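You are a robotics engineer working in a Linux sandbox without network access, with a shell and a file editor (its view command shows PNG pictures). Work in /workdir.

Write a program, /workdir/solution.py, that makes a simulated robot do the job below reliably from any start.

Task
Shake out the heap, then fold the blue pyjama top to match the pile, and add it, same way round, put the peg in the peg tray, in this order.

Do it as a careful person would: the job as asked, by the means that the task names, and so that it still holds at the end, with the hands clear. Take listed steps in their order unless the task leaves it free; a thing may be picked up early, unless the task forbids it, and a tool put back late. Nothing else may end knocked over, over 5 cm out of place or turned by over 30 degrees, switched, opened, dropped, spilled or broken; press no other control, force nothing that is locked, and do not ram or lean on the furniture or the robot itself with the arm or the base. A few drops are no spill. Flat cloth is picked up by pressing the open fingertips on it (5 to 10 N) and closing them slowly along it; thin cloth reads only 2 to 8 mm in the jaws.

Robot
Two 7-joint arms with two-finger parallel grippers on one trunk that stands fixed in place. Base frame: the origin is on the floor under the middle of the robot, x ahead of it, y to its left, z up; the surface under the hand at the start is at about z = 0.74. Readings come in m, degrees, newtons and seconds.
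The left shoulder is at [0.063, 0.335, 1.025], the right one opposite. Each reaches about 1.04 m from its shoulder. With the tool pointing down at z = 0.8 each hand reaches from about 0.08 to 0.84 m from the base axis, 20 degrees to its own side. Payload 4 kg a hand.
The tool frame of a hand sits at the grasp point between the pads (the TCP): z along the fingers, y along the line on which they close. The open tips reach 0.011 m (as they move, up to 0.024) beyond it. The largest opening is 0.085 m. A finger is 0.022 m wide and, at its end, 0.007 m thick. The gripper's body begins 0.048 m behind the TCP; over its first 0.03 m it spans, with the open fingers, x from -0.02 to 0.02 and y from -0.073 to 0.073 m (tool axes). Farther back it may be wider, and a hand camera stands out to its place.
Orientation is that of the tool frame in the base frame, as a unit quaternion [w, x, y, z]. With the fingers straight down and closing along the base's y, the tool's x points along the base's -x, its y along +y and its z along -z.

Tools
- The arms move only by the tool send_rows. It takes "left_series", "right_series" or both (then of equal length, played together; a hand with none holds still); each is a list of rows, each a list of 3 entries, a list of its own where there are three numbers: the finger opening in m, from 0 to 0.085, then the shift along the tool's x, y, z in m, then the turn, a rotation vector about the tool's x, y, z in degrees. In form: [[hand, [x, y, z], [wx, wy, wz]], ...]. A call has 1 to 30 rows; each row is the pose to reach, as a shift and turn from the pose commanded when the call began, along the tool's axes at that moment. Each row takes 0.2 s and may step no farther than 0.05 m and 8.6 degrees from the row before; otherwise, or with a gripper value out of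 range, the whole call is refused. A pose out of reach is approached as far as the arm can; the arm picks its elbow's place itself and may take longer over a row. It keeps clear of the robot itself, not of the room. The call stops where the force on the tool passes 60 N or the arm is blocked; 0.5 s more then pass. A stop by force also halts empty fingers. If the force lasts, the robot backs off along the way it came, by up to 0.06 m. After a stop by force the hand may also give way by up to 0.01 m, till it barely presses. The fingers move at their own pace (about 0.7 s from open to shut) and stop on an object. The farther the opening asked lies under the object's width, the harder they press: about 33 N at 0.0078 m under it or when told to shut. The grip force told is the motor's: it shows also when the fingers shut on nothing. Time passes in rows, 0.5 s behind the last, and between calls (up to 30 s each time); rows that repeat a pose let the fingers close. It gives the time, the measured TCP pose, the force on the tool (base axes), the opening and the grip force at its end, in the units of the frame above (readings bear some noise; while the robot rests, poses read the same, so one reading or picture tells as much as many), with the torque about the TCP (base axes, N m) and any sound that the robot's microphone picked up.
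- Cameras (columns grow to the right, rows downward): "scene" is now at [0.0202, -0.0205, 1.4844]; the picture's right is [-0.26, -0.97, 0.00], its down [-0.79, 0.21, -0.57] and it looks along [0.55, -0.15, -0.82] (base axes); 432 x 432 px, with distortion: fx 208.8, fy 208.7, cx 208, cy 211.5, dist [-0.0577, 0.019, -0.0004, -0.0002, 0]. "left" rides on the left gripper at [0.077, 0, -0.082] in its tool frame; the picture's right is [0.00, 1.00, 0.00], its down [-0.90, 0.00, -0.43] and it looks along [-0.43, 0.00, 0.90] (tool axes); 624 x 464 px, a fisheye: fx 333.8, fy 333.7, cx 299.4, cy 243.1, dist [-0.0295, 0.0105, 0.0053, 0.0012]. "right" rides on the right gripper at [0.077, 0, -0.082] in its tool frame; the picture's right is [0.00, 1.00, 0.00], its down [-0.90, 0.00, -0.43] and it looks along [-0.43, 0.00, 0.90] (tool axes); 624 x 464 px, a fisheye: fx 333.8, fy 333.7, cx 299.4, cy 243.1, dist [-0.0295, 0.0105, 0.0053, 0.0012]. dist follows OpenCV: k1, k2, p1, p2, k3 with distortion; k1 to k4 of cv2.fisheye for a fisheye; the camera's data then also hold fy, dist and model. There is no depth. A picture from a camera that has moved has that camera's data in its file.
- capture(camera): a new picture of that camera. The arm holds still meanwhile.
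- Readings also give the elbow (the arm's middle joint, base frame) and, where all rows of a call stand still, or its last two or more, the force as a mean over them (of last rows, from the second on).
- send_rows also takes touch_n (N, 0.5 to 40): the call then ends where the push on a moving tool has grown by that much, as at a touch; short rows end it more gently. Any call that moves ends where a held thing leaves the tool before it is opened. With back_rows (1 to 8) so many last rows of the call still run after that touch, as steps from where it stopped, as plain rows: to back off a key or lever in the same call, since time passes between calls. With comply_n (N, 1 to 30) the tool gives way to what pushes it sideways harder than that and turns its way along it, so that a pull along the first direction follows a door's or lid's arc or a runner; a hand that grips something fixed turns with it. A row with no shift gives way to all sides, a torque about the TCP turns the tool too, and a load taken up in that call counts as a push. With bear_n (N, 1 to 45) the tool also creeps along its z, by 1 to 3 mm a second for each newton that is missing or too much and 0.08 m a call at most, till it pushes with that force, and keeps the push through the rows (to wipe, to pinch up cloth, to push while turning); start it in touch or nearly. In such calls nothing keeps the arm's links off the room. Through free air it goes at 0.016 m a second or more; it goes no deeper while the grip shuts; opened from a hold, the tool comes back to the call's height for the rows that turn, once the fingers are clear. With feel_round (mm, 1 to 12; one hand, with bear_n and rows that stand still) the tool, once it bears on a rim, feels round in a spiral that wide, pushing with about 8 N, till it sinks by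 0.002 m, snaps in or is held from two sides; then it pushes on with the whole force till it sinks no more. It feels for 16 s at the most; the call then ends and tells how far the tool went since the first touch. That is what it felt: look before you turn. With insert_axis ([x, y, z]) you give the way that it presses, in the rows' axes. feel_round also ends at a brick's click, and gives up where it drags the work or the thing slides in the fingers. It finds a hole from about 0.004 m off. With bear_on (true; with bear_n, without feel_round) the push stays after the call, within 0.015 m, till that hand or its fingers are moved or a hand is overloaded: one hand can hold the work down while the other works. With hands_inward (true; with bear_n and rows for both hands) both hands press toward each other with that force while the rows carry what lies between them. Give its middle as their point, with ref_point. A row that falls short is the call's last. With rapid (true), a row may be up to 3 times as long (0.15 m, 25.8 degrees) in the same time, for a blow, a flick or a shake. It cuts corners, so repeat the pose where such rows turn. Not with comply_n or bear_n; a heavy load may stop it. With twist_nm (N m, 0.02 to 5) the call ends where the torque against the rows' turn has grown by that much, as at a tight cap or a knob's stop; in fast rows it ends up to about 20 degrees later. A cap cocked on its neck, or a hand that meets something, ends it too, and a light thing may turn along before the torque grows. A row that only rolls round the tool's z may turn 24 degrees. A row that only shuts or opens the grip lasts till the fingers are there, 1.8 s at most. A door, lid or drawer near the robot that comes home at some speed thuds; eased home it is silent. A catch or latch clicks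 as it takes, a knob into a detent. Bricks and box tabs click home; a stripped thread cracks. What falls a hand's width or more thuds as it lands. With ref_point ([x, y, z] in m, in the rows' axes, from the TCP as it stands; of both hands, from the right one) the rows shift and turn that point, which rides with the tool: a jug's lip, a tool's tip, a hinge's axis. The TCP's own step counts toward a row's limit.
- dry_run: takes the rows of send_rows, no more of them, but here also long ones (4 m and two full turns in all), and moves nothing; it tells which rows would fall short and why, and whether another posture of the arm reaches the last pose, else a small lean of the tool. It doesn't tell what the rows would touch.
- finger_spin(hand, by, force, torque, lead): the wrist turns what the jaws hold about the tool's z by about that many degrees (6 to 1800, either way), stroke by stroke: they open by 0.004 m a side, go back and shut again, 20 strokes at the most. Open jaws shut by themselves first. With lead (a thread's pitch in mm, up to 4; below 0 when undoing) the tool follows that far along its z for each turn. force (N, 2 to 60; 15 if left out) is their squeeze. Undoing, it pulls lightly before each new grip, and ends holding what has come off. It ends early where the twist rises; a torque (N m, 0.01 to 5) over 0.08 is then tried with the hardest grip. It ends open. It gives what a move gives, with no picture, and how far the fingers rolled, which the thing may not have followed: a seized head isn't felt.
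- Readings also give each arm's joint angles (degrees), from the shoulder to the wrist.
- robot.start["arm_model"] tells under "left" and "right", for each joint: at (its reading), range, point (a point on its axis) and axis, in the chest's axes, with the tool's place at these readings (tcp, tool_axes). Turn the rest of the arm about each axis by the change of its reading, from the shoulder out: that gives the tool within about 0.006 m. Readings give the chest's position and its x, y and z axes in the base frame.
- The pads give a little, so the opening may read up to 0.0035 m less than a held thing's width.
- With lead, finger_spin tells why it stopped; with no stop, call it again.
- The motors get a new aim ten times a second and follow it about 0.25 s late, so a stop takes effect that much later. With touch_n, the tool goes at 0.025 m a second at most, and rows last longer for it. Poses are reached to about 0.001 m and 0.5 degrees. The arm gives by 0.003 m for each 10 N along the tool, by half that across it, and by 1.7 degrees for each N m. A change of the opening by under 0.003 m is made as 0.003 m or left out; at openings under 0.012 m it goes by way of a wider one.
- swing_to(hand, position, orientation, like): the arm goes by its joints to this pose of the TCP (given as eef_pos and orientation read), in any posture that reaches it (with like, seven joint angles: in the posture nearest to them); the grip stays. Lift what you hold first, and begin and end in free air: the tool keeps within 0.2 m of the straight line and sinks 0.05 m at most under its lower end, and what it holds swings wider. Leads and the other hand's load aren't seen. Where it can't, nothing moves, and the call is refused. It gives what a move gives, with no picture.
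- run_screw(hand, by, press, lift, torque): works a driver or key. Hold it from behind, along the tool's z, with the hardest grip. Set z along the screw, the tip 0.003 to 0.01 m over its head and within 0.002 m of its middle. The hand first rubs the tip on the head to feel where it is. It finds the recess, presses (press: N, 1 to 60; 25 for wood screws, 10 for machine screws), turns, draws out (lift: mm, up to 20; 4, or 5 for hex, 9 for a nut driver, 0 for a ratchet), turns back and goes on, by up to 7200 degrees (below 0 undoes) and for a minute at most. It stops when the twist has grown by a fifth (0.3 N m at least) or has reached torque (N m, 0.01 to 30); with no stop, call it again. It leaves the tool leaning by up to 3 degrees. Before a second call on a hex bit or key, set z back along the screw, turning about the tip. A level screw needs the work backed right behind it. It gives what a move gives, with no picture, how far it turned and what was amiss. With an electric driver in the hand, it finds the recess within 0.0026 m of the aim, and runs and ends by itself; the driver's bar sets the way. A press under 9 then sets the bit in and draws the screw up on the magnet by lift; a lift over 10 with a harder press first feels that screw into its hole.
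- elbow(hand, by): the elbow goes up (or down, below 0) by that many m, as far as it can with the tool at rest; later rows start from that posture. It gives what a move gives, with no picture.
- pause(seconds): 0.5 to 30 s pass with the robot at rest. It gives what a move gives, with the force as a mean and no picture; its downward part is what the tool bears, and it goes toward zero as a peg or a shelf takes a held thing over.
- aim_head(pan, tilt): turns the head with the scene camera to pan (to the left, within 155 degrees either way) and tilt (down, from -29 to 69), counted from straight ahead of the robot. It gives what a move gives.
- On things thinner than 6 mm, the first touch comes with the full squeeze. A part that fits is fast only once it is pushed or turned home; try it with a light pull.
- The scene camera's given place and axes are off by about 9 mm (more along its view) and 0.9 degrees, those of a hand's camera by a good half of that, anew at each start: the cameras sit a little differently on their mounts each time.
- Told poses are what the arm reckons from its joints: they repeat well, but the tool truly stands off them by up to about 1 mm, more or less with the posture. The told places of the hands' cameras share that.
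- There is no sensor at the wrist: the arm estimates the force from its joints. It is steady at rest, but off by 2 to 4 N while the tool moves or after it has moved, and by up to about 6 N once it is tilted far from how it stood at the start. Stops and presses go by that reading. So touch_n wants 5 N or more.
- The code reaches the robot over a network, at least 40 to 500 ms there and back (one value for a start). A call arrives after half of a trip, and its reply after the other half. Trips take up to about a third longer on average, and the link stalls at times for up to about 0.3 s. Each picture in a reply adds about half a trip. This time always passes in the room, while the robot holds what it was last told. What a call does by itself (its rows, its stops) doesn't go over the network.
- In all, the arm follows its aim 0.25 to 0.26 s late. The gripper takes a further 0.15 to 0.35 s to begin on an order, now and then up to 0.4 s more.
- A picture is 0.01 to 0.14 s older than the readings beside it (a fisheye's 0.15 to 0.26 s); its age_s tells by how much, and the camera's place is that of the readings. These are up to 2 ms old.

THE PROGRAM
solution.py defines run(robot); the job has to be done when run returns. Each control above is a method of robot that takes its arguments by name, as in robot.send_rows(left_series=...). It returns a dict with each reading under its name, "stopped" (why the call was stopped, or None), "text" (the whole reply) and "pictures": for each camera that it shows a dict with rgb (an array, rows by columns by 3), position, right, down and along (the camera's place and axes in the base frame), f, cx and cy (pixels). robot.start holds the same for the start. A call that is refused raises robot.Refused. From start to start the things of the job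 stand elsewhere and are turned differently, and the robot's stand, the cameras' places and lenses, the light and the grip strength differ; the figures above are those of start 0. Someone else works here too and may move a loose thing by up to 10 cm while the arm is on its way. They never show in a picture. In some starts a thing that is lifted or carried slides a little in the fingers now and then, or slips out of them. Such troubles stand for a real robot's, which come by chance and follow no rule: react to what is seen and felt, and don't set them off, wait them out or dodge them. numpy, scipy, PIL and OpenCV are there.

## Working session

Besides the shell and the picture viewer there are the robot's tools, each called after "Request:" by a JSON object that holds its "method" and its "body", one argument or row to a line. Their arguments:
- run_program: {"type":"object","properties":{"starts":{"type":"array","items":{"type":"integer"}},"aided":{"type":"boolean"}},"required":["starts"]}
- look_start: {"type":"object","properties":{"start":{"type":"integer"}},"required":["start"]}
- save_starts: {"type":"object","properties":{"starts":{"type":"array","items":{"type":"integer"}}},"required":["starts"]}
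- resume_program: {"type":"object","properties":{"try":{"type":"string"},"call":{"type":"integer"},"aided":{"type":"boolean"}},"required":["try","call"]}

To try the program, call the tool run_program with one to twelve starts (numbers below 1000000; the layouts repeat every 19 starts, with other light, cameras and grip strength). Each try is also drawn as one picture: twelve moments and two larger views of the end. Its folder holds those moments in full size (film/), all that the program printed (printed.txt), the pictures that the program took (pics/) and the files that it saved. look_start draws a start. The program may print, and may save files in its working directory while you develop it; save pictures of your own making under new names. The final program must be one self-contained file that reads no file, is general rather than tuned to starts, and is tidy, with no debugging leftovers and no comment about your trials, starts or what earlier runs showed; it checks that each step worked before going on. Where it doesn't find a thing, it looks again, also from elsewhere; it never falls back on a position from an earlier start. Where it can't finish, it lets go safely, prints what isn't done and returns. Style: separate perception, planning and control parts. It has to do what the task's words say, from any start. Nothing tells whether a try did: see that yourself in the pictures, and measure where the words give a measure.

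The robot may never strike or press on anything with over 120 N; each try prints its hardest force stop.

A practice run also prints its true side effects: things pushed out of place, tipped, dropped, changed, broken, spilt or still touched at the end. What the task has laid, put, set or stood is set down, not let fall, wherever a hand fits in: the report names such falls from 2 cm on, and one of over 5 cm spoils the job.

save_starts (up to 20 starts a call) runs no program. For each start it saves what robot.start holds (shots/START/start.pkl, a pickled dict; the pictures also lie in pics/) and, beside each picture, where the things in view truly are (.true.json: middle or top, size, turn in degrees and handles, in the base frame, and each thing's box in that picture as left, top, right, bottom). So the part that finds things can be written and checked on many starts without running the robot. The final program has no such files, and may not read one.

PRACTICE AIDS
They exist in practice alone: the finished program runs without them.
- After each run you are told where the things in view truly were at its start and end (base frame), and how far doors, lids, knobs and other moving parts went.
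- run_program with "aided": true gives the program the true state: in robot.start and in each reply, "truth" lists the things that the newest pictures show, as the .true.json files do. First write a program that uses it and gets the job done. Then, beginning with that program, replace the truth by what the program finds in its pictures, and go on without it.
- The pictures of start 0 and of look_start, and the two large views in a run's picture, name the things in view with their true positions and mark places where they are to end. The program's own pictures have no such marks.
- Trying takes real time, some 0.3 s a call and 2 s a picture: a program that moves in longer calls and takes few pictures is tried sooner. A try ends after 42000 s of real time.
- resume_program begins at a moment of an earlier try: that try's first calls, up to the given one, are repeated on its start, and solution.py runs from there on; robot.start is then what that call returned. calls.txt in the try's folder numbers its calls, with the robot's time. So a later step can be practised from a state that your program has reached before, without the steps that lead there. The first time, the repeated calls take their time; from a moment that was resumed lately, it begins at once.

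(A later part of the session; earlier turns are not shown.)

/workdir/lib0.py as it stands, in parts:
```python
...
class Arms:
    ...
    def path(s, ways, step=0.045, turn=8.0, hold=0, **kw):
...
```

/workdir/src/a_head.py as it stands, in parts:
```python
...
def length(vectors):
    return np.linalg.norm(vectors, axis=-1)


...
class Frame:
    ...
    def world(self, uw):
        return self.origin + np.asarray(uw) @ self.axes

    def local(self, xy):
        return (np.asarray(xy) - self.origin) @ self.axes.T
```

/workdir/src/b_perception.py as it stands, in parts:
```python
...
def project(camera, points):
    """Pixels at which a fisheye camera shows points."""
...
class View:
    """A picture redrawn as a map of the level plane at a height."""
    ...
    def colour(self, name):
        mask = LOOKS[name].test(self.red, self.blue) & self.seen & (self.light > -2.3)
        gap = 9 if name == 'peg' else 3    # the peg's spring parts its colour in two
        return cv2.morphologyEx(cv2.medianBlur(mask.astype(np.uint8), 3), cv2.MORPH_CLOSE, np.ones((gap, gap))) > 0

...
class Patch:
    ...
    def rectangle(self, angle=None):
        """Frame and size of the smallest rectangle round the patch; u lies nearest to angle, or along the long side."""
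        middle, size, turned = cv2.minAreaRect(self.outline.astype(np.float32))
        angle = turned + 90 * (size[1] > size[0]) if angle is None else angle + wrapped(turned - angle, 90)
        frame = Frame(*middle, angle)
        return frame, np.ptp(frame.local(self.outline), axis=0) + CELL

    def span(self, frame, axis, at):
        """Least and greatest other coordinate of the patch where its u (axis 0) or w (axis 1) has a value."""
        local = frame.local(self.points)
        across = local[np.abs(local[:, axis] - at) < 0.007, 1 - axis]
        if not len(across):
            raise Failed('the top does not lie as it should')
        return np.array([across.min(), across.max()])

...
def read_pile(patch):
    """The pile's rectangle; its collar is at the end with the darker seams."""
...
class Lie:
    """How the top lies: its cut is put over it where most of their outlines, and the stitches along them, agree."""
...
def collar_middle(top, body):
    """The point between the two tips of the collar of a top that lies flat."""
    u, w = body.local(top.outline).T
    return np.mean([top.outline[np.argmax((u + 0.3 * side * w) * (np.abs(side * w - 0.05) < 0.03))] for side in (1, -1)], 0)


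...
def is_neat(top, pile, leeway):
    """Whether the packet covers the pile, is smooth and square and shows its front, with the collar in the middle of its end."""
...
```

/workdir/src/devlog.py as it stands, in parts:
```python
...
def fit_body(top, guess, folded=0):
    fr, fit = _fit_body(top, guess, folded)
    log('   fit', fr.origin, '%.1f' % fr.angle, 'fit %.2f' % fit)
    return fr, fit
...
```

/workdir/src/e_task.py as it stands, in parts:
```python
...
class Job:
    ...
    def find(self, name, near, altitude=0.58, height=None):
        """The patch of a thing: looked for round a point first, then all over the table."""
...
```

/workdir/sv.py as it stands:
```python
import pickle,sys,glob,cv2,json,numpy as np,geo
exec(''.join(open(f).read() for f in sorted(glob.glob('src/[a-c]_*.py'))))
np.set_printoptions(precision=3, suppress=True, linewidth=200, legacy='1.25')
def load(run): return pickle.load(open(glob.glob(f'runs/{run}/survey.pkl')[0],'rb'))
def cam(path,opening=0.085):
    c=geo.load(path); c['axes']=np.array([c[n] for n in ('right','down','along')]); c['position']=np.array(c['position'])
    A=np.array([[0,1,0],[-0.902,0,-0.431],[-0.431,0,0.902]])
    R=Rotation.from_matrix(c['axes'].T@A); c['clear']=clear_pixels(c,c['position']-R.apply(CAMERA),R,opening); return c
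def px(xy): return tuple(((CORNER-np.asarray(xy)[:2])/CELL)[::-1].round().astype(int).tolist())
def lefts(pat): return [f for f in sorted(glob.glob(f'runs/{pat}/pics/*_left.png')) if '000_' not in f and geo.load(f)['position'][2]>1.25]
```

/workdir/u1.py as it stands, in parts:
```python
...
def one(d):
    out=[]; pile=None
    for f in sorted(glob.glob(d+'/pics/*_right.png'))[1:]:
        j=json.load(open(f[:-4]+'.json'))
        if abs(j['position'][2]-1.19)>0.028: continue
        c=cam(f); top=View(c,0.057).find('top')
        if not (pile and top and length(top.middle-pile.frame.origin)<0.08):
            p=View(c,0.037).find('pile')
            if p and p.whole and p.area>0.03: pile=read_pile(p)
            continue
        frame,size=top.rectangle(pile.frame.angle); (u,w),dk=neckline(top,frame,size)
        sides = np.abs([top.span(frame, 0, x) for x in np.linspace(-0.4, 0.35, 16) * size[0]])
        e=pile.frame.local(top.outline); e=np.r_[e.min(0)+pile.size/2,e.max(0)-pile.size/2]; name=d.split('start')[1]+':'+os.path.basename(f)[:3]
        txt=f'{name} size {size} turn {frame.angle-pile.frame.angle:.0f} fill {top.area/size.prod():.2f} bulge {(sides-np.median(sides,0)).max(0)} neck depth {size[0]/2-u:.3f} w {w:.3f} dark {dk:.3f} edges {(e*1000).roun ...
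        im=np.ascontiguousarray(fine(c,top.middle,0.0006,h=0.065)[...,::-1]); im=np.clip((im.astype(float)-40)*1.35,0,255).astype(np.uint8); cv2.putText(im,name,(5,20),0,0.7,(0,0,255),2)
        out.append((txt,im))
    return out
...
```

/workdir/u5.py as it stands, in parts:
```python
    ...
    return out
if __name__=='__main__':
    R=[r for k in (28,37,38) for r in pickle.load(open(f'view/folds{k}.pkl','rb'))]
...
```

View /workdir/view/a.png

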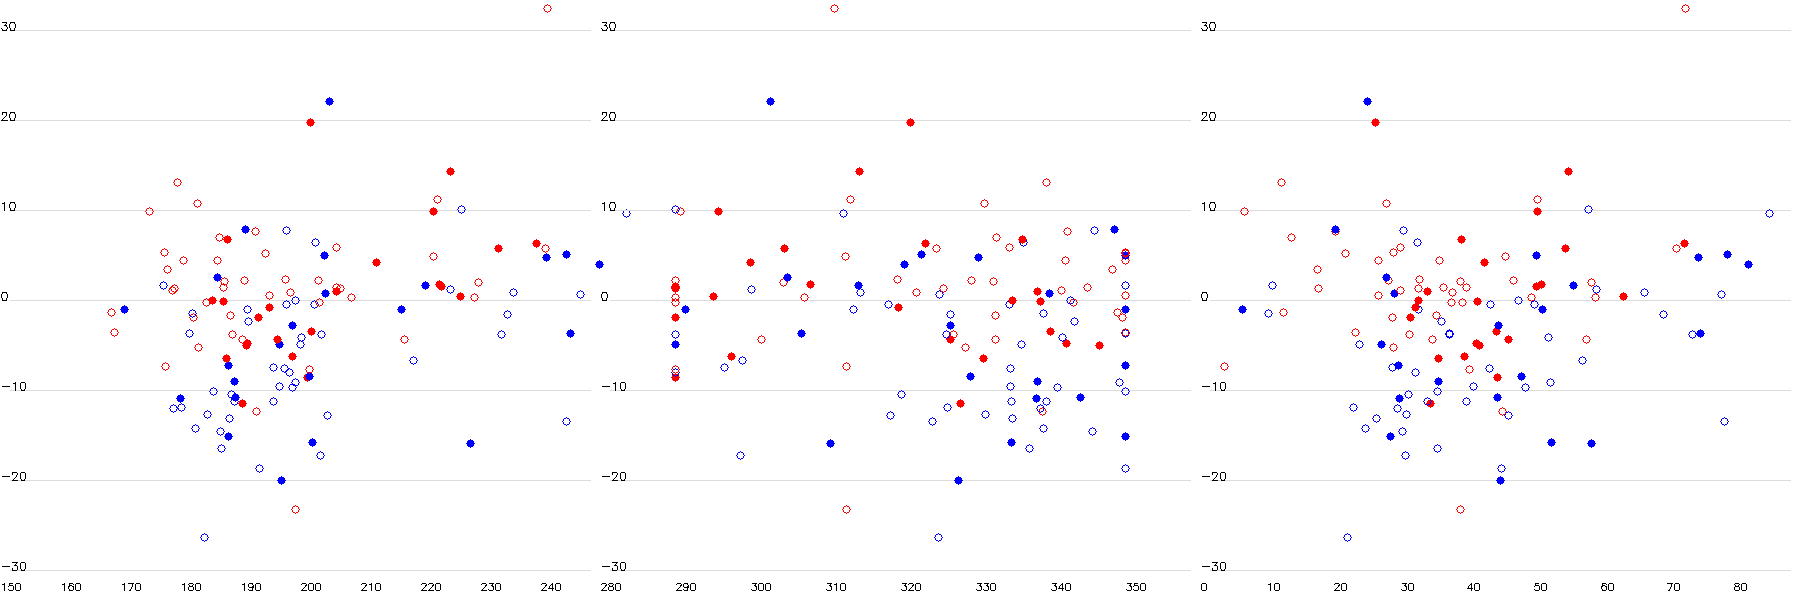

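View /workdir/view/f0.png

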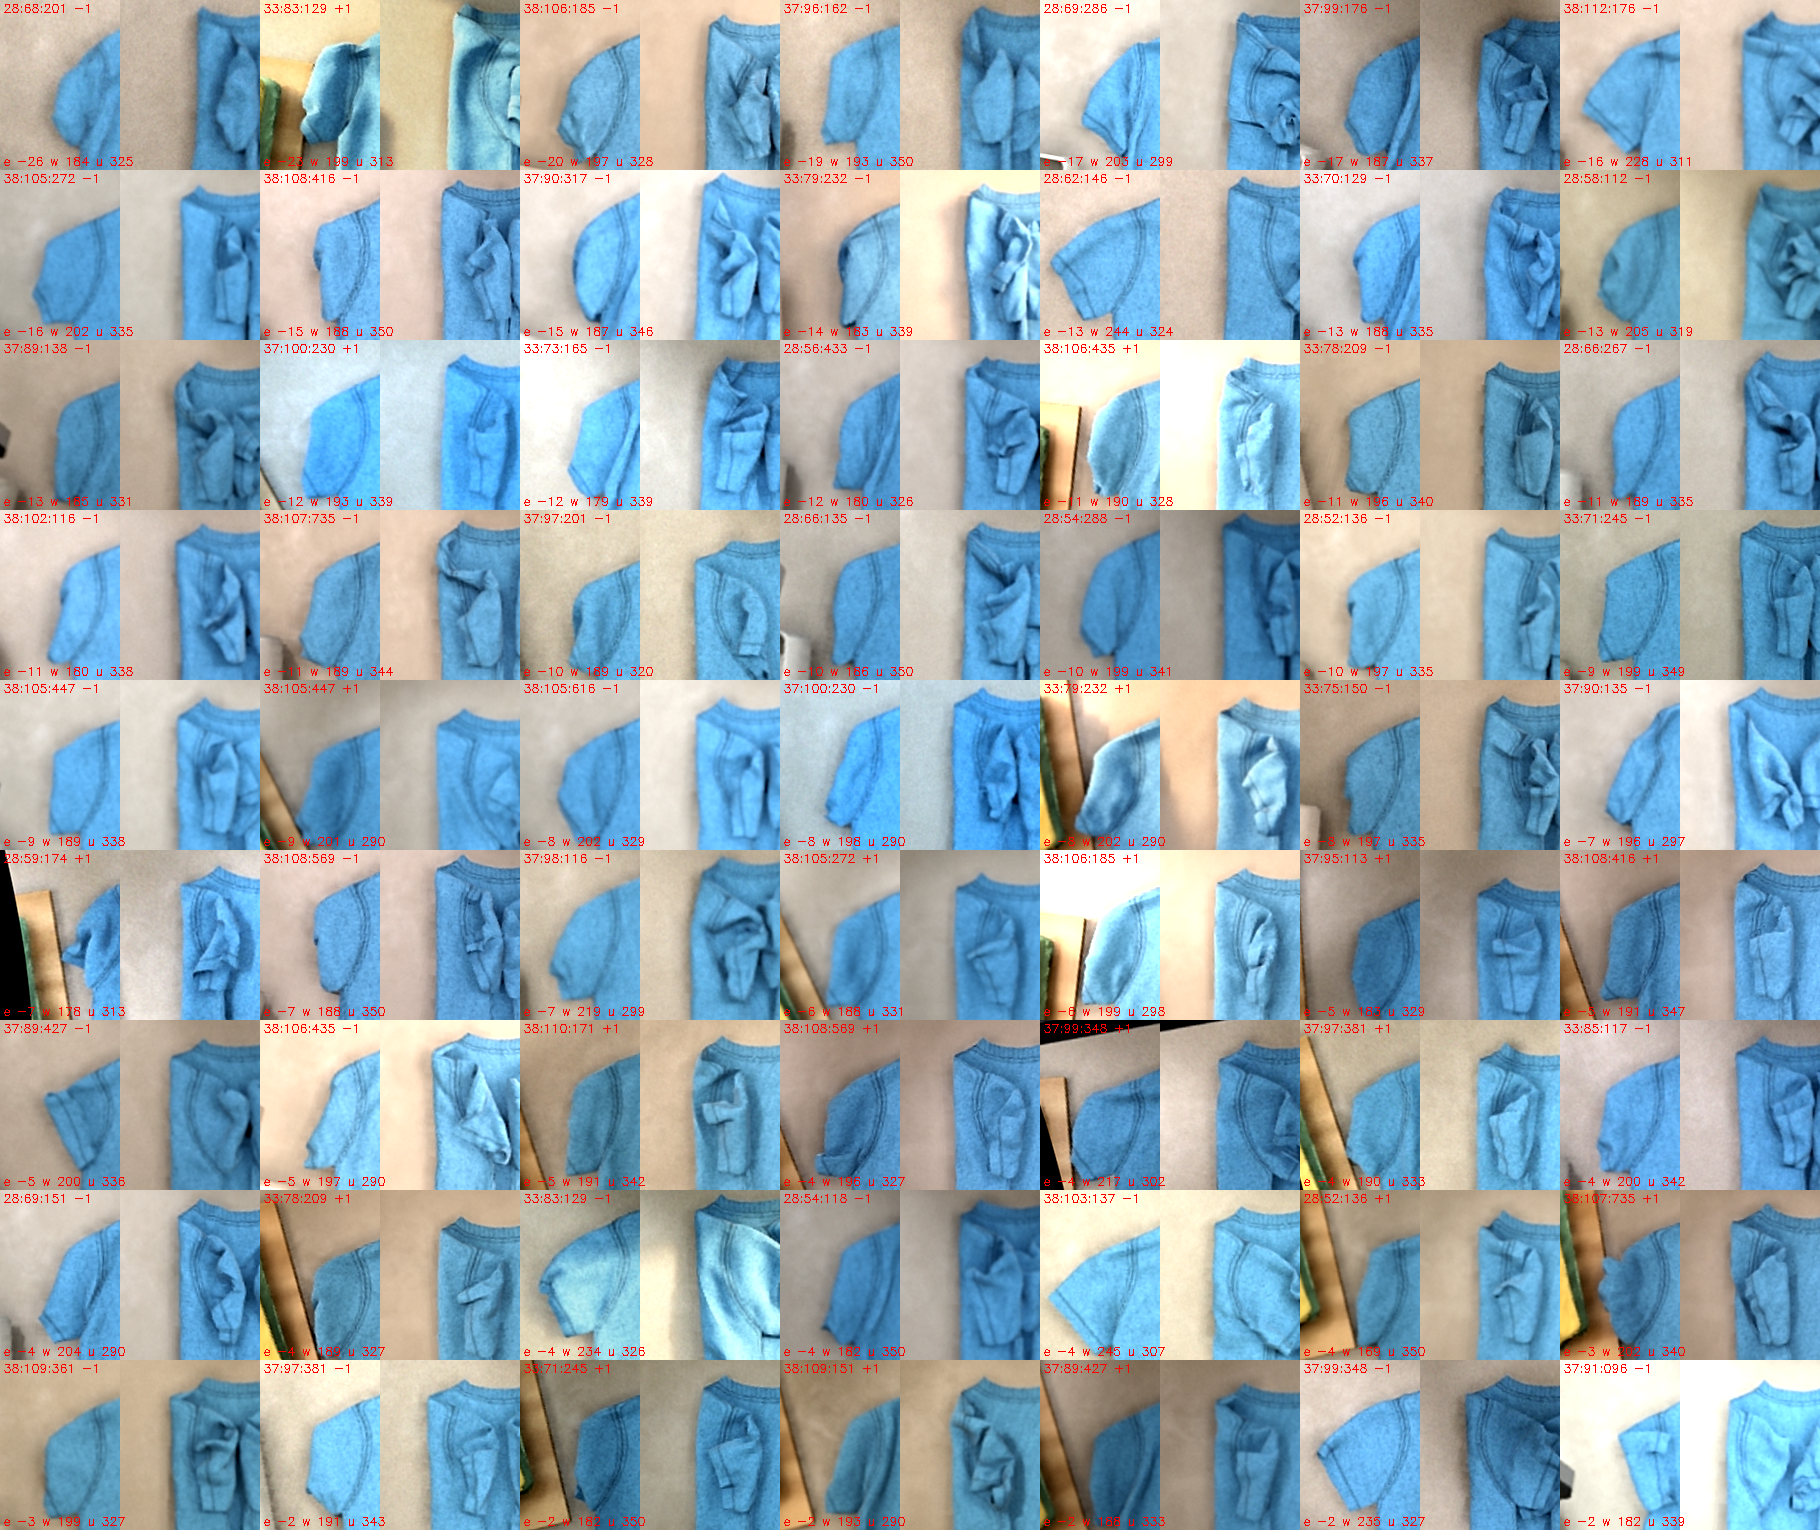

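View /workdir/view/f1.png

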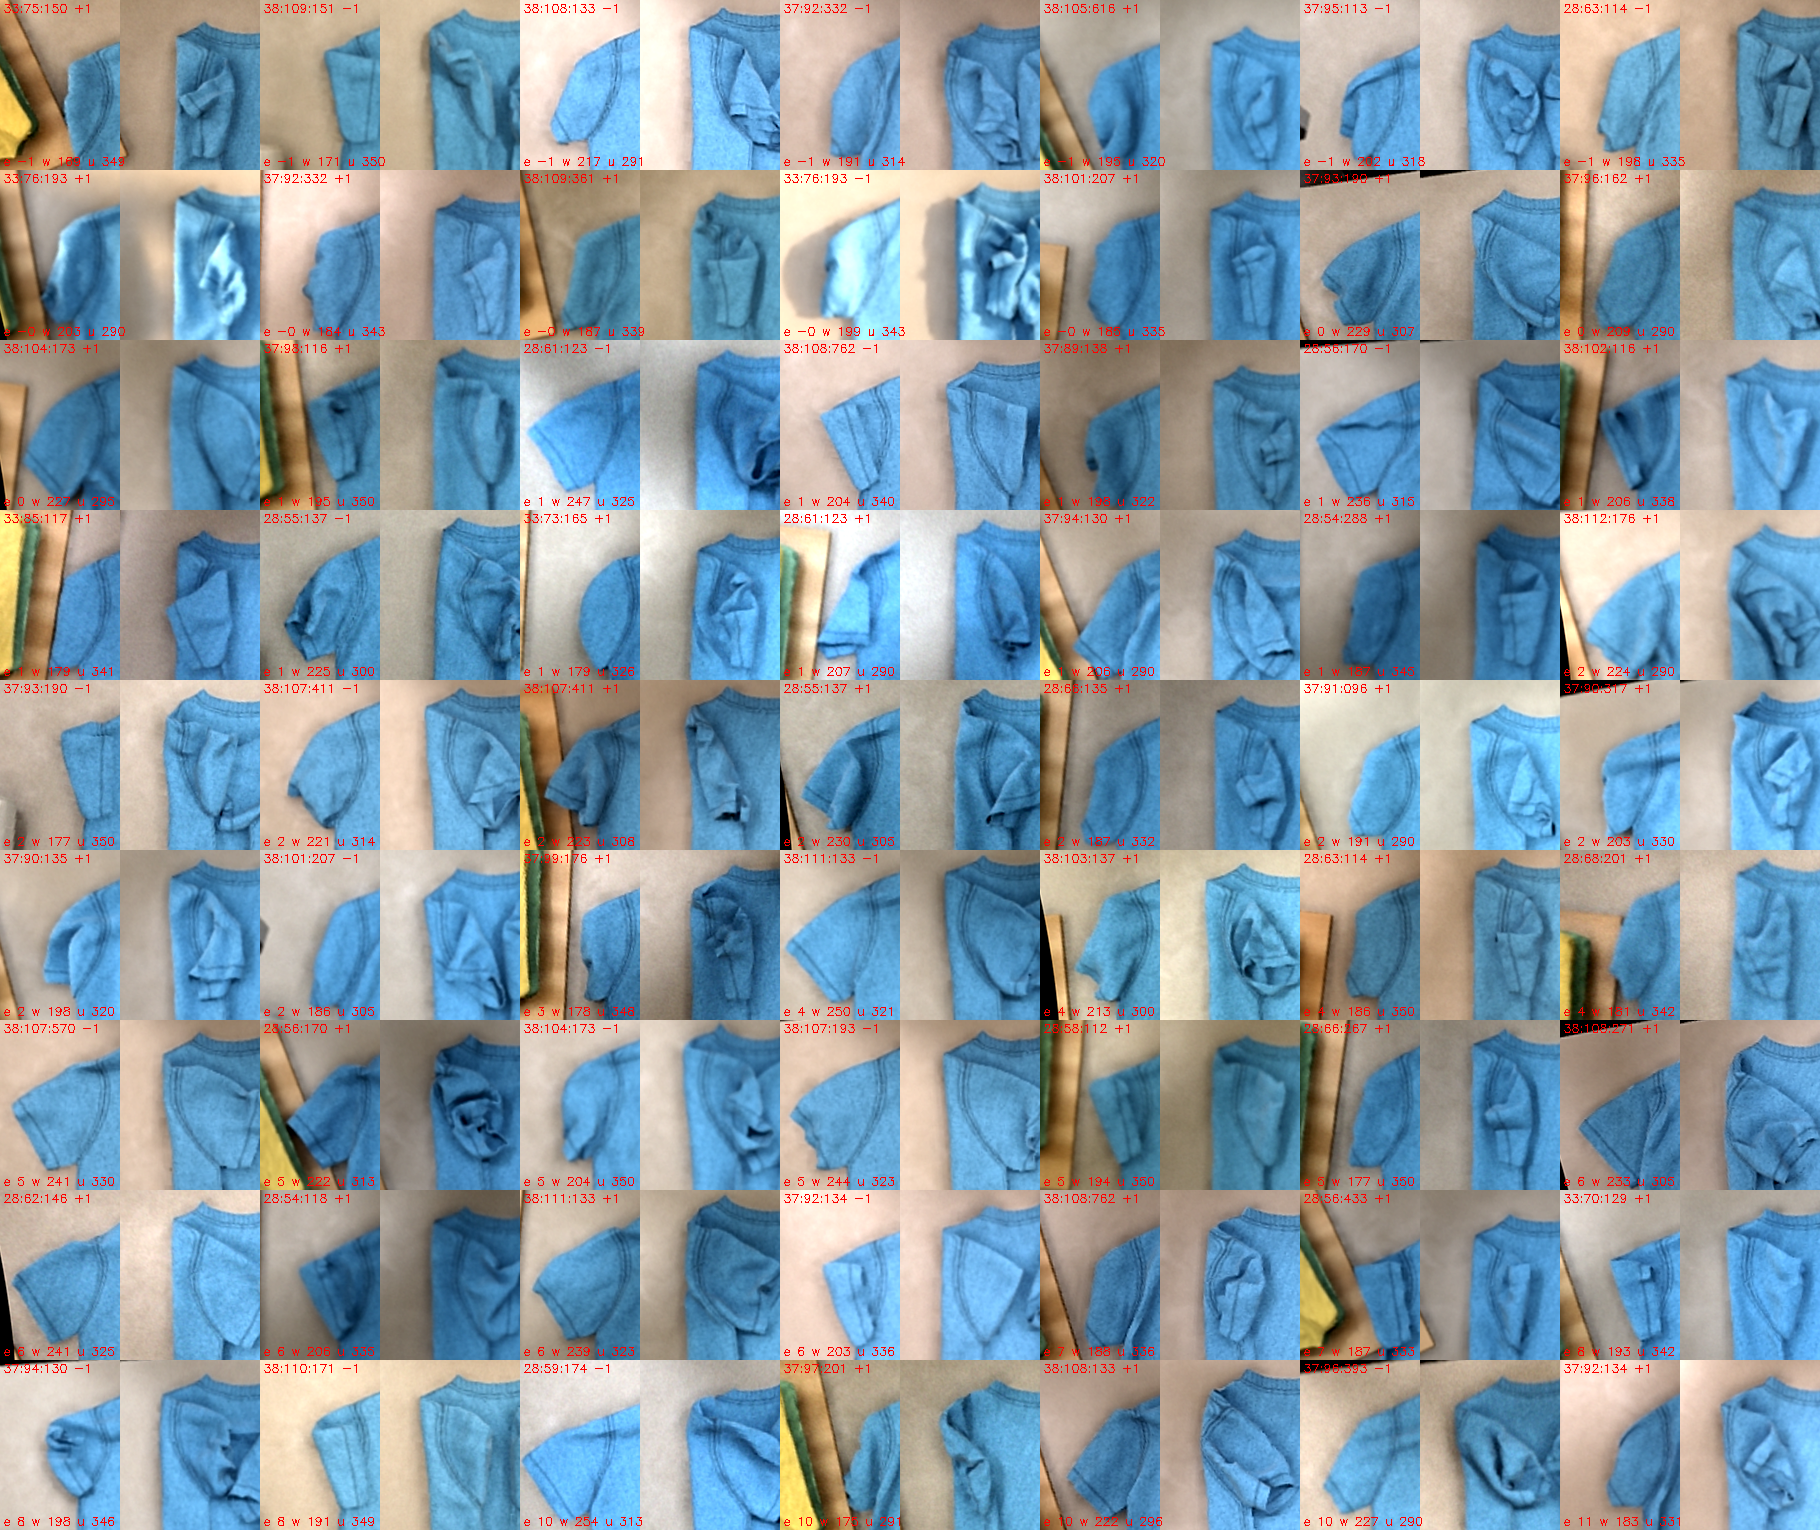

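```bash
cd /workdir && cat > u7.py <<'EOF'
from sv import *
from multiprocessing import Pool
def one(r):
    seq=r['seq']; C=[cam(s) for s in seq[:3]]; flat,a,b=[View(c,0.004).find('top') for c in C]; body,fit=fit_body(flat,Lie(flat).frame)
    b1=fit_body(a,body,1)[0]; U=(0.04,0.2,0.33)
    f=lambda x:(np.array(x)*1000).round().astype(int)
    print(r['name'],'cam',f([length(C[k+1]['position']-C[k]['position']) for k in (0,1)]),'b1-body',f(body.local(b1.world([(0,0),(0.43,0)]))[:,1]),'-edge moved',f([a.span(body,0,u)[0]-flat.span(body,0,u)[0] for u in U]),'+crease one',f([a.span(body,0,u)[1] for u in U]),'two',f([b.span(body,0,u)[1] for u in U]),'-crease',f([-b.span(body,0,u)[0] for u in U]),'collar',f([body.local(collar_middle(t,body))[1] for t in (flat,a,b)]))
for r in pickle.load(open('view/folds38.pkl','rb')): one(r)
EOF
python3 u7.py
```

```text
038:101:207 cam [1 1] b1-body [10  4] -edge moved [4 6 6] +crease one [85 95 98] two [79 88 88] -crease [75 86 96] collar [ 0  4 -8]
038:102:116 cam [0 1] b1-body [7 4] -edge moved [6 4 2] +crease one [84 91 98] two [84 87 94] -crease [66 77 84] collar [ 0  4 -2]
038:103:137 cam [48 86] b1-body [6 4] -edge moved [8 6 2] +crease one [ 88  96 101] two [86 92 95] -crease [77 88 90] collar [ 0  4 -3]
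038:104:173 cam [ 57 126] b1-body [9 8] -edge moved [4 6 4] +crease one [81 94 99] two [75 90 92] -crease [63 86 97] collar [ 0  8 -2]
038:105:272 cam [1 1] b1-body [10  6] -edge moved [10  6  2] +crease one [83 89 92] two [77 81 82] -crease [73 73 75] collar [ 0  6 -5]
038:105:447 cam [0 1] b1-body [11  4] -edge moved [10  8  6] +crease one [79 86 90] two [77 82 86] -crease [74 80 83] collar [0 4 1]
038:105:616 cam [2 2] b1-body [16  2] -edge moved [12  6 10] +crease one [83 94 98] two [81 92 93] -crease [65 79 85] collar [ 0  3 -3]
038:106:185 cam [0 1] b1-body [9 3] -edge moved [3 3 2] +crease one [83 93 91] two [77 86 86] -crease [75 73 74] collar [ 0  3 -3]
038:106:435 cam [2 1] b1-body [8 4] -edge moved [4 2 0] +crease one [82 89 87] two [74 83 81] -crease [77 86 89] collar [0 4 0]
038:107:193 cam [0 0] b1-body [ 4 -1] -edge moved [6 3 0] +crease one [ 91  98 122] two [ 87  96 121] -crease [ 67  92 103] collar [ 0  0 -8]
038:107:411 cam [1 1] b1-body [ 5 -2] -edge moved [8 4 2] +crease one [89 98 98] two [88 94 94] -crease [ 74  90 102] collar [ 0 -2 -9]
038:107:570 cam [0 1] b1-body [ 0 -1] -edge moved [0 4 0] +crease one [ 90 105 112] two [ 82 101 110] -crease [ 63  93 108] collar [ 0 -1 -9]
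038:107:735 cam [1 1] b1-body [7 2] -edge moved [8 4 2] +crease one [85 88 96] two [81 84 92] -crease [69 78 84] collar [ 0  2 -5]
038:108:133 cam [1 1] b1-body [ 5 -1] -edge moved [4 2 0] +crease one [ 85  97 110] two [ 81  93 104] -crease [82 94 96] collar [ 0 -1 -7]
038:108:271 cam [ 43 114] b1-body [2 7] -edge moved [0 4 6] +crease one [ 84  97 102] two [81 93 99] -crease [ 74 101 115] collar [ 0  7 -2]
038:108:416 cam [1 1] b1-body [8 4] -edge moved [8 7 4] +crease one [90 93 92] two [81 85 84] -crease [73 75 79] collar [ 0  4 -6]
038:108:569 cam [1 1] b1-body [11  5] -edge moved [12  6  4] +crease one [88 93 93] two [86 89 88] -crease [76 83 84] collar [0 5 0]
038:108:762 cam [0 1] b1-body [7 3] -edge moved [10  4  2] +crease one [ 86 100 106] two [80 96 98] -crease [66 85 95] collar [ 0  3 -8]
038:109:151 cam [0 2] b1-body [8 5] -edge moved [10  8  4] +crease one [86 93 94] two [77 85 90] -crease [79 87 92] collar [ 0  5 -2]
038:109:361 cam [1 1] b1-body [10 15] -edge moved [10 12 10] +crease one [88 94 97] two [84 88 91] -crease [68 79 81] collar [ 0 15  9]
038:110:171 cam [1 1] b1-body [5 6] -edge moved [12  6  4] +crease one [82 90 95] two [74 83 85] -crease [ 74  90 101] collar [ 0  6 -4]
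038:111:133 cam [1 0] b1-body [5 2] -edge moved [6 6 0] +crease one [ 83 100 104] two [ 78  98 100] -crease [ 71  88 101] collar [ 0  2 -4]
038:112:176 cam [ 62 102] b1-body [6 2] -edge moved [ 0  6 -2] +crease one [ 77  93 100] two [75 93 99] -crease [75 76 80] collar [0 2 4]
```

```bash
cd /workdir && cat > u8.py <<'EOF'
import pickle,numpy as np,itertools
S={(s['name'],s['side']):s for s in pickle.load(open('view/sides.pkl','rb'))}
R=[r for k in (28,37,38) for r in pickle.load(open(f'view/folds{k}.pkl','rb'))]
def aimed(w,t,cap):   # aimed crease, mm, for outer edge w
    p=w-9; travel=(min(2*(p-9),p+200) if cap else 2*(p-9))-189+2*t
    return p-travel/2
def sim(rule,cap,k=0,verbose=False):
    W=[];O=[]
    for r in R:
        a,b=S[r['name'],1],S[r['name'],-1]
        da=aimed(a['w'],rule(a),cap)-aimed(a['w'],a['t'][1],True); db=aimed(b['w'],rule(b),cap)-aimed(b['w'],b['t'][1],True)
        ca=np.mean(a['cr'][3:])+da; db-=k*np.clip(ca-97,-15,15)
        W.append(r['size'][1]*1000+0.95*(da+db)); O.append((ca-np.mean(b['cr'][3:])-db)/2)
        if verbose: print(r['name'],'%.0f %.0f  %.0f -> %.0f'%(a['w'],b['w'],r['size'][1]*1000,W[-1]))
    W=np.array(W); O=np.array(O); m=np.median(W)
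    return 'median %.1f sd %.1f in band %.2f (centred: +-15 %.2f, +-10 %.2f) offset %.1f sd %.1f'%(m,W.std(),((W>166)&(W<197)).mean(),(abs(W-m)<15).mean(),(abs(W-m)<10).mean(),O.mean(),O.std())
print('now',sim(lambda s:-3,True))
print('no cap',sim(lambda s:-3,False))
for cap,(lo,hi),(a,b),k in itertools.product((True,False),((200,220),(205,215)),((-5,2),(-5,6)),(0,0.35,0.6)):
    print(cap,lo,hi,a,b,k,sim(lambda s:np.interp(s['w'],(lo,hi),(a,b)),cap,k))
E=np.array([[S[r['name'],k]['e'] for k in (1,-1)] for r in R]); print(np.corrcoef(E.T))
N=[s for s in S.values() if s['w']<212]
for key in ('w','u','ws','wh','area','wmax',0,1,2,3,4):
    x=np.array([s[key] if isinstance(key,str) else s['prof'][key] for s in N]); e=np.array([s['e']-3.5*s['side'] for s in N]); print(key,np.corrcoef(x,e)[0,1].round(2),np.polyfit(x,e,1).round(2),x.std().round(1))
EOF
python3 u8.py
```

```text
now median 183.2 sd 13.7 in band 0.77 (centred: +-15 0.74, +-10 0.59) offset 3.3 sd 5.5
no cap median 182.7 sd 12.8 in band 0.82 (centred: +-15 0.76, +-10 0.62) offset 3.7 sd 5.2
True 200 220 -5 2 0 median 184.6 sd 11.9 in band 0.86 (centred: +-15 0.82, +-10 0.64) offset 3.4 sd 5.4
True 200 220 -5 2 0.35 median 184.1 sd 10.7 in band 0.89 (centred: +-15 0.88, +-10 0.68) offset 3.7 sd 6.1
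True 200 220 -5 2 0.6 median 184.0 sd 10.0 in band 0.91 (centred: +-15 0.91, +-10 0.71) offset 3.9 sd 6.7
True 200 220 -5 6 0 median 183.4 sd 11.6 in band 0.83 (centred: +-15 0.79, +-10 0.64) offset 3.4 sd 5.4
True 200 220 -5 6 0.35 median 183.4 sd 10.4 in band 0.88 (centred: +-15 0.85, +-10 0.65) offset 3.5 sd 6.2
True 200 220 -5 6 0.6 median 182.6 sd 9.7 in band 0.89 (centred: +-15 0.88, +-10 0.68) offset 3.7 sd 6.8
True 205 215 -5 2 0 median 185.4 sd 12.0 in band 0.86 (centred: +-15 0.82, +-10 0.62) offset 3.4 sd 5.4
True 205 215 -5 2 0.35 median 184.5 sd 10.8 in band 0.89 (centred: +-15 0.88, +-10 0.65) offset 3.7 sd 6.1
True 205 215 -5 2 0.6 median 184.1 sd 10.1 in band 0.91 (centred: +-15 0.89, +-10 0.71) offset 3.9 sd 6.7
True 205 215 -5 6 0 median 183.6 sd 11.9 in band 0.80 (centred: +-15 0.80, +-10 0.64) offset 3.4 sd 5.5
True 205 215 -5 6 0.35 median 183.9 sd 10.7 in band 0.88 (centred: +-15 0.85, +-10 0.62) offset 3.6 sd 6.2
True 205 215 -5 6 0.6 median 183.3 sd 10.0 in band 0.89 (centred: +-15 0.88, +-10 0.67) offset 3.7 sd 6.9
False 200 220 -5 2 0 median 183.6 sd 11.8 in band 0.83 (centred: +-15 0.82, +-10 0.64) offset 3.8 sd 5.4
False 200 220 -5 2 0.35 median 183.3 sd 10.6 in band 0.88 (centred: +-15 0.85, +-10 0.64) offset 4.1 sd 6.1
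False 200 220 -5 2 0.6 median 183.5 sd 9.9 in band 0.89 (centred: +-15 0.91, +-10 0.70) offset 4.3 sd 6.6
False 200 220 -5 6 0 median 182.7 sd 12.1 in band 0.82 (centred: +-15 0.79, +-10 0.61) offset 3.8 sd 5.5
False 200 220 -5 6 0.35 median 182.5 sd 10.8 in band 0.85 (centred: +-15 0.83, +-10 0.62) offset 3.9 sd 6.3
False 200 220 -5 6 0.6 median 181.9 sd 10.0 in band 0.88 (centred: +-15 0.88, +-10 0.67) offset 4.0 sd 6.9
False 205 215 -5 2 0 median 183.8 sd 12.0 in band 0.83 (centred: +-15 0.80, +-10 0.64) offset 3.8 sd 5.4
False 205 215 -5 2 0.35 median 183.3 sd 10.8 in band 0.88 (centred: +-15 0.85, +-10 0.64) offset 4.1 sd 6.1
False 205 215 -5 2 0.6 median 183.6 sd 10.0 in band 0.89 (centred: +-15 0.89, +-10 0.70) offset 4.3 sd 6.7
False 205 215 -5 6 0 median 183.1 sd 12.4 in band 0.80 (centred: +-15 0.77, +-10 0.62) offset 3.8 sd 5.6
False 205 215 -5 6 0.35 median 182.9 sd 11.1 in band 0.83 (centred: +-15 0.82, +-10 0.62) offset 3.9 sd 6.3
False 205 215 -5 6 0.6 median 181.9 sd 10.3 in band 0.88 (centred: +-15 0.88, +-10 0.65) offset 4.0 sd 6.9
[[1.         0.08376075]
 [0.08376075 1.        ]]
w 0.06 [  0.05 -13.65] 9.3
u 0.05 [ 0.02 -9.94] 18.9
ws -0.09 [-0.18 24.65] 4.0
wh 0.18 [  0.39 -64.66] 3.5
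area -0.26 [-0.19  2.72] 10.7
wmax -0.09 [-0.08 11.41] 9.3
0 -0.36 [-0.17 28.28] 16.4
1 -0.25 [-0.16 27.01] 12.0
2 -0.08 [-0.07  9.74] 8.7
3 0.01 [ 0.01 -5.17] 10.0
4 0.02 [ 0.01 -4.87] 15.2
```

```bash
cd /workdir && cat > u9.py <<'EOF'
from sv import *
from multiprocessing import Pool
import os
S={(s['name'],s['side']):s for s in pickle.load(open('view/sides.pkl','rb'))}
R=[r for k in (28,37,38) for r in pickle.load(open(f'view/folds{k}.pkl','rb'))]
def one(r):
    seq=r['seq']; d=os.path.dirname(seq[0]); pile=None
    for f in sorted(glob.glob(d+'/*_right.png'))[::-1]:
        if abs(json.load(open(f[:-4]+'.json'))['position'][2]-1.19)>0.01: continue
        v=View(cam(f),0.037); p=v.find('pile')
        if p and p.whole and p.area>0.03 and (v.colour('top')&p.mask).sum()<100: pile=read_pile(p); break
    flat=View(cam(seq[0]),0.004).find('top'); body,fit=fit_body(flat,Lie(flat).frame); s=S[r['name'],1]
    shift=0.025-((np.abs(pile.frame.local(body.world((s['u']/1000,s['w']/1000-0.009))))-pile.size/2).max()-0.028)
    txt=None;im=None
    if len(seq)>4:
        c=cam(seq[4]); top=View(c,0.057).find('top')
        if top:
            frame,size=top.rectangle(pile.frame.angle); sides=np.abs([top.span(frame,0,x) for x in np.linspace(-0.4,0.35,16)*size[0]])
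            txt=(top.area/size.prod(),np.ptp(sides,axis=0).max()*1000,(sides-np.median(sides,0)).max()*1000,np.abs(sides[2:]-sides[:-2]).max()*1000)
            uw=(np.array([140,120])-np.indices((280,240)).transpose(1,2,0))*0.001
            q=project(c,np.dstack([frame.world(uw),np.full((280,240),0.797)])).astype(np.float32)
            im=np.ascontiguousarray(np.clip((cv2.remap(c['rgb'],q,None,cv2.INTER_CUBIC)[...,::-1].astype(float)-40)*1.35,0,255).astype(np.uint8))
            cv2.putText(im,r['name']+' '+str(is_neat(top,pile,0.75)),(3,12),0,0.45,(0,0,255),1); cv2.putText(im,'%.3f ptp %.0f out %.0f step %.0f'%txt,(3,275),0,0.45,(0,0,255),1)
    return r['name'],shift*1000,s['w'],s['e'],txt,im
if __name__=='__main__':
    A=Pool(2).map(one,R)
    for a in sorted(A,key=lambda a:a[1]):
        if a[1]>0: print('%s shift %.0f w %.0f e %.0f'%a[:4])
    ims=[a[5] for a in sorted([a for a in A if a[4]],key=lambda a:a[4][0])]
    while len(ims)%8: ims.append(ims[0]*0)
    cv2.imwrite('view/a.png',np.vstack([np.hstack(ims[i:i+8]) for i in range(0,len(ims),8)]))
EOF
python3 u9.py
```

```text
038:108:133 shift 1 w 222 e 10
033:85:117 shift 1 w 179 e 1
038:103:137 shift 1 w 213 e 4
033:76:193 shift 3 w 203 e -0
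028:59:174 shift 5 w 178 e -7
028:58:112 shift 7 w 194 e 5
037:99:348 shift 8 w 217 e -4
038:112:176 shift 8 w 224 e 2
038:104:173 shift 10 w 227 e 0
028:68:201 shift 10 w 181 e 4
037:96:162 shift 13 w 209 e 0
037:97:201 shift 14 w 175 e 10
028:61:123 shift 17 w 207 e 1
037:98:116 shift 18 w 195 e 1
028:69:286 shift 20 w 241 e 32
033:79:232 shift 22 w 202 e -8
037:94:130 shift 24 w 206 e 1
028:69:151 shift 27 w 180 e 13
038:107:735 shift 28 w 202 e -3
033:83:129 shift 28 w 199 e -23
028:56:433 shift 31 w 187 e 7
038:107:411 shift 46 w 223 e 2
038:107:570 shift 52 w 225 e 14
038:107:193 shift 54 w 202 e 20
028:56:170 shift 57 w 222 e 5
037:96:393 shift 59 w 223 e 11
```

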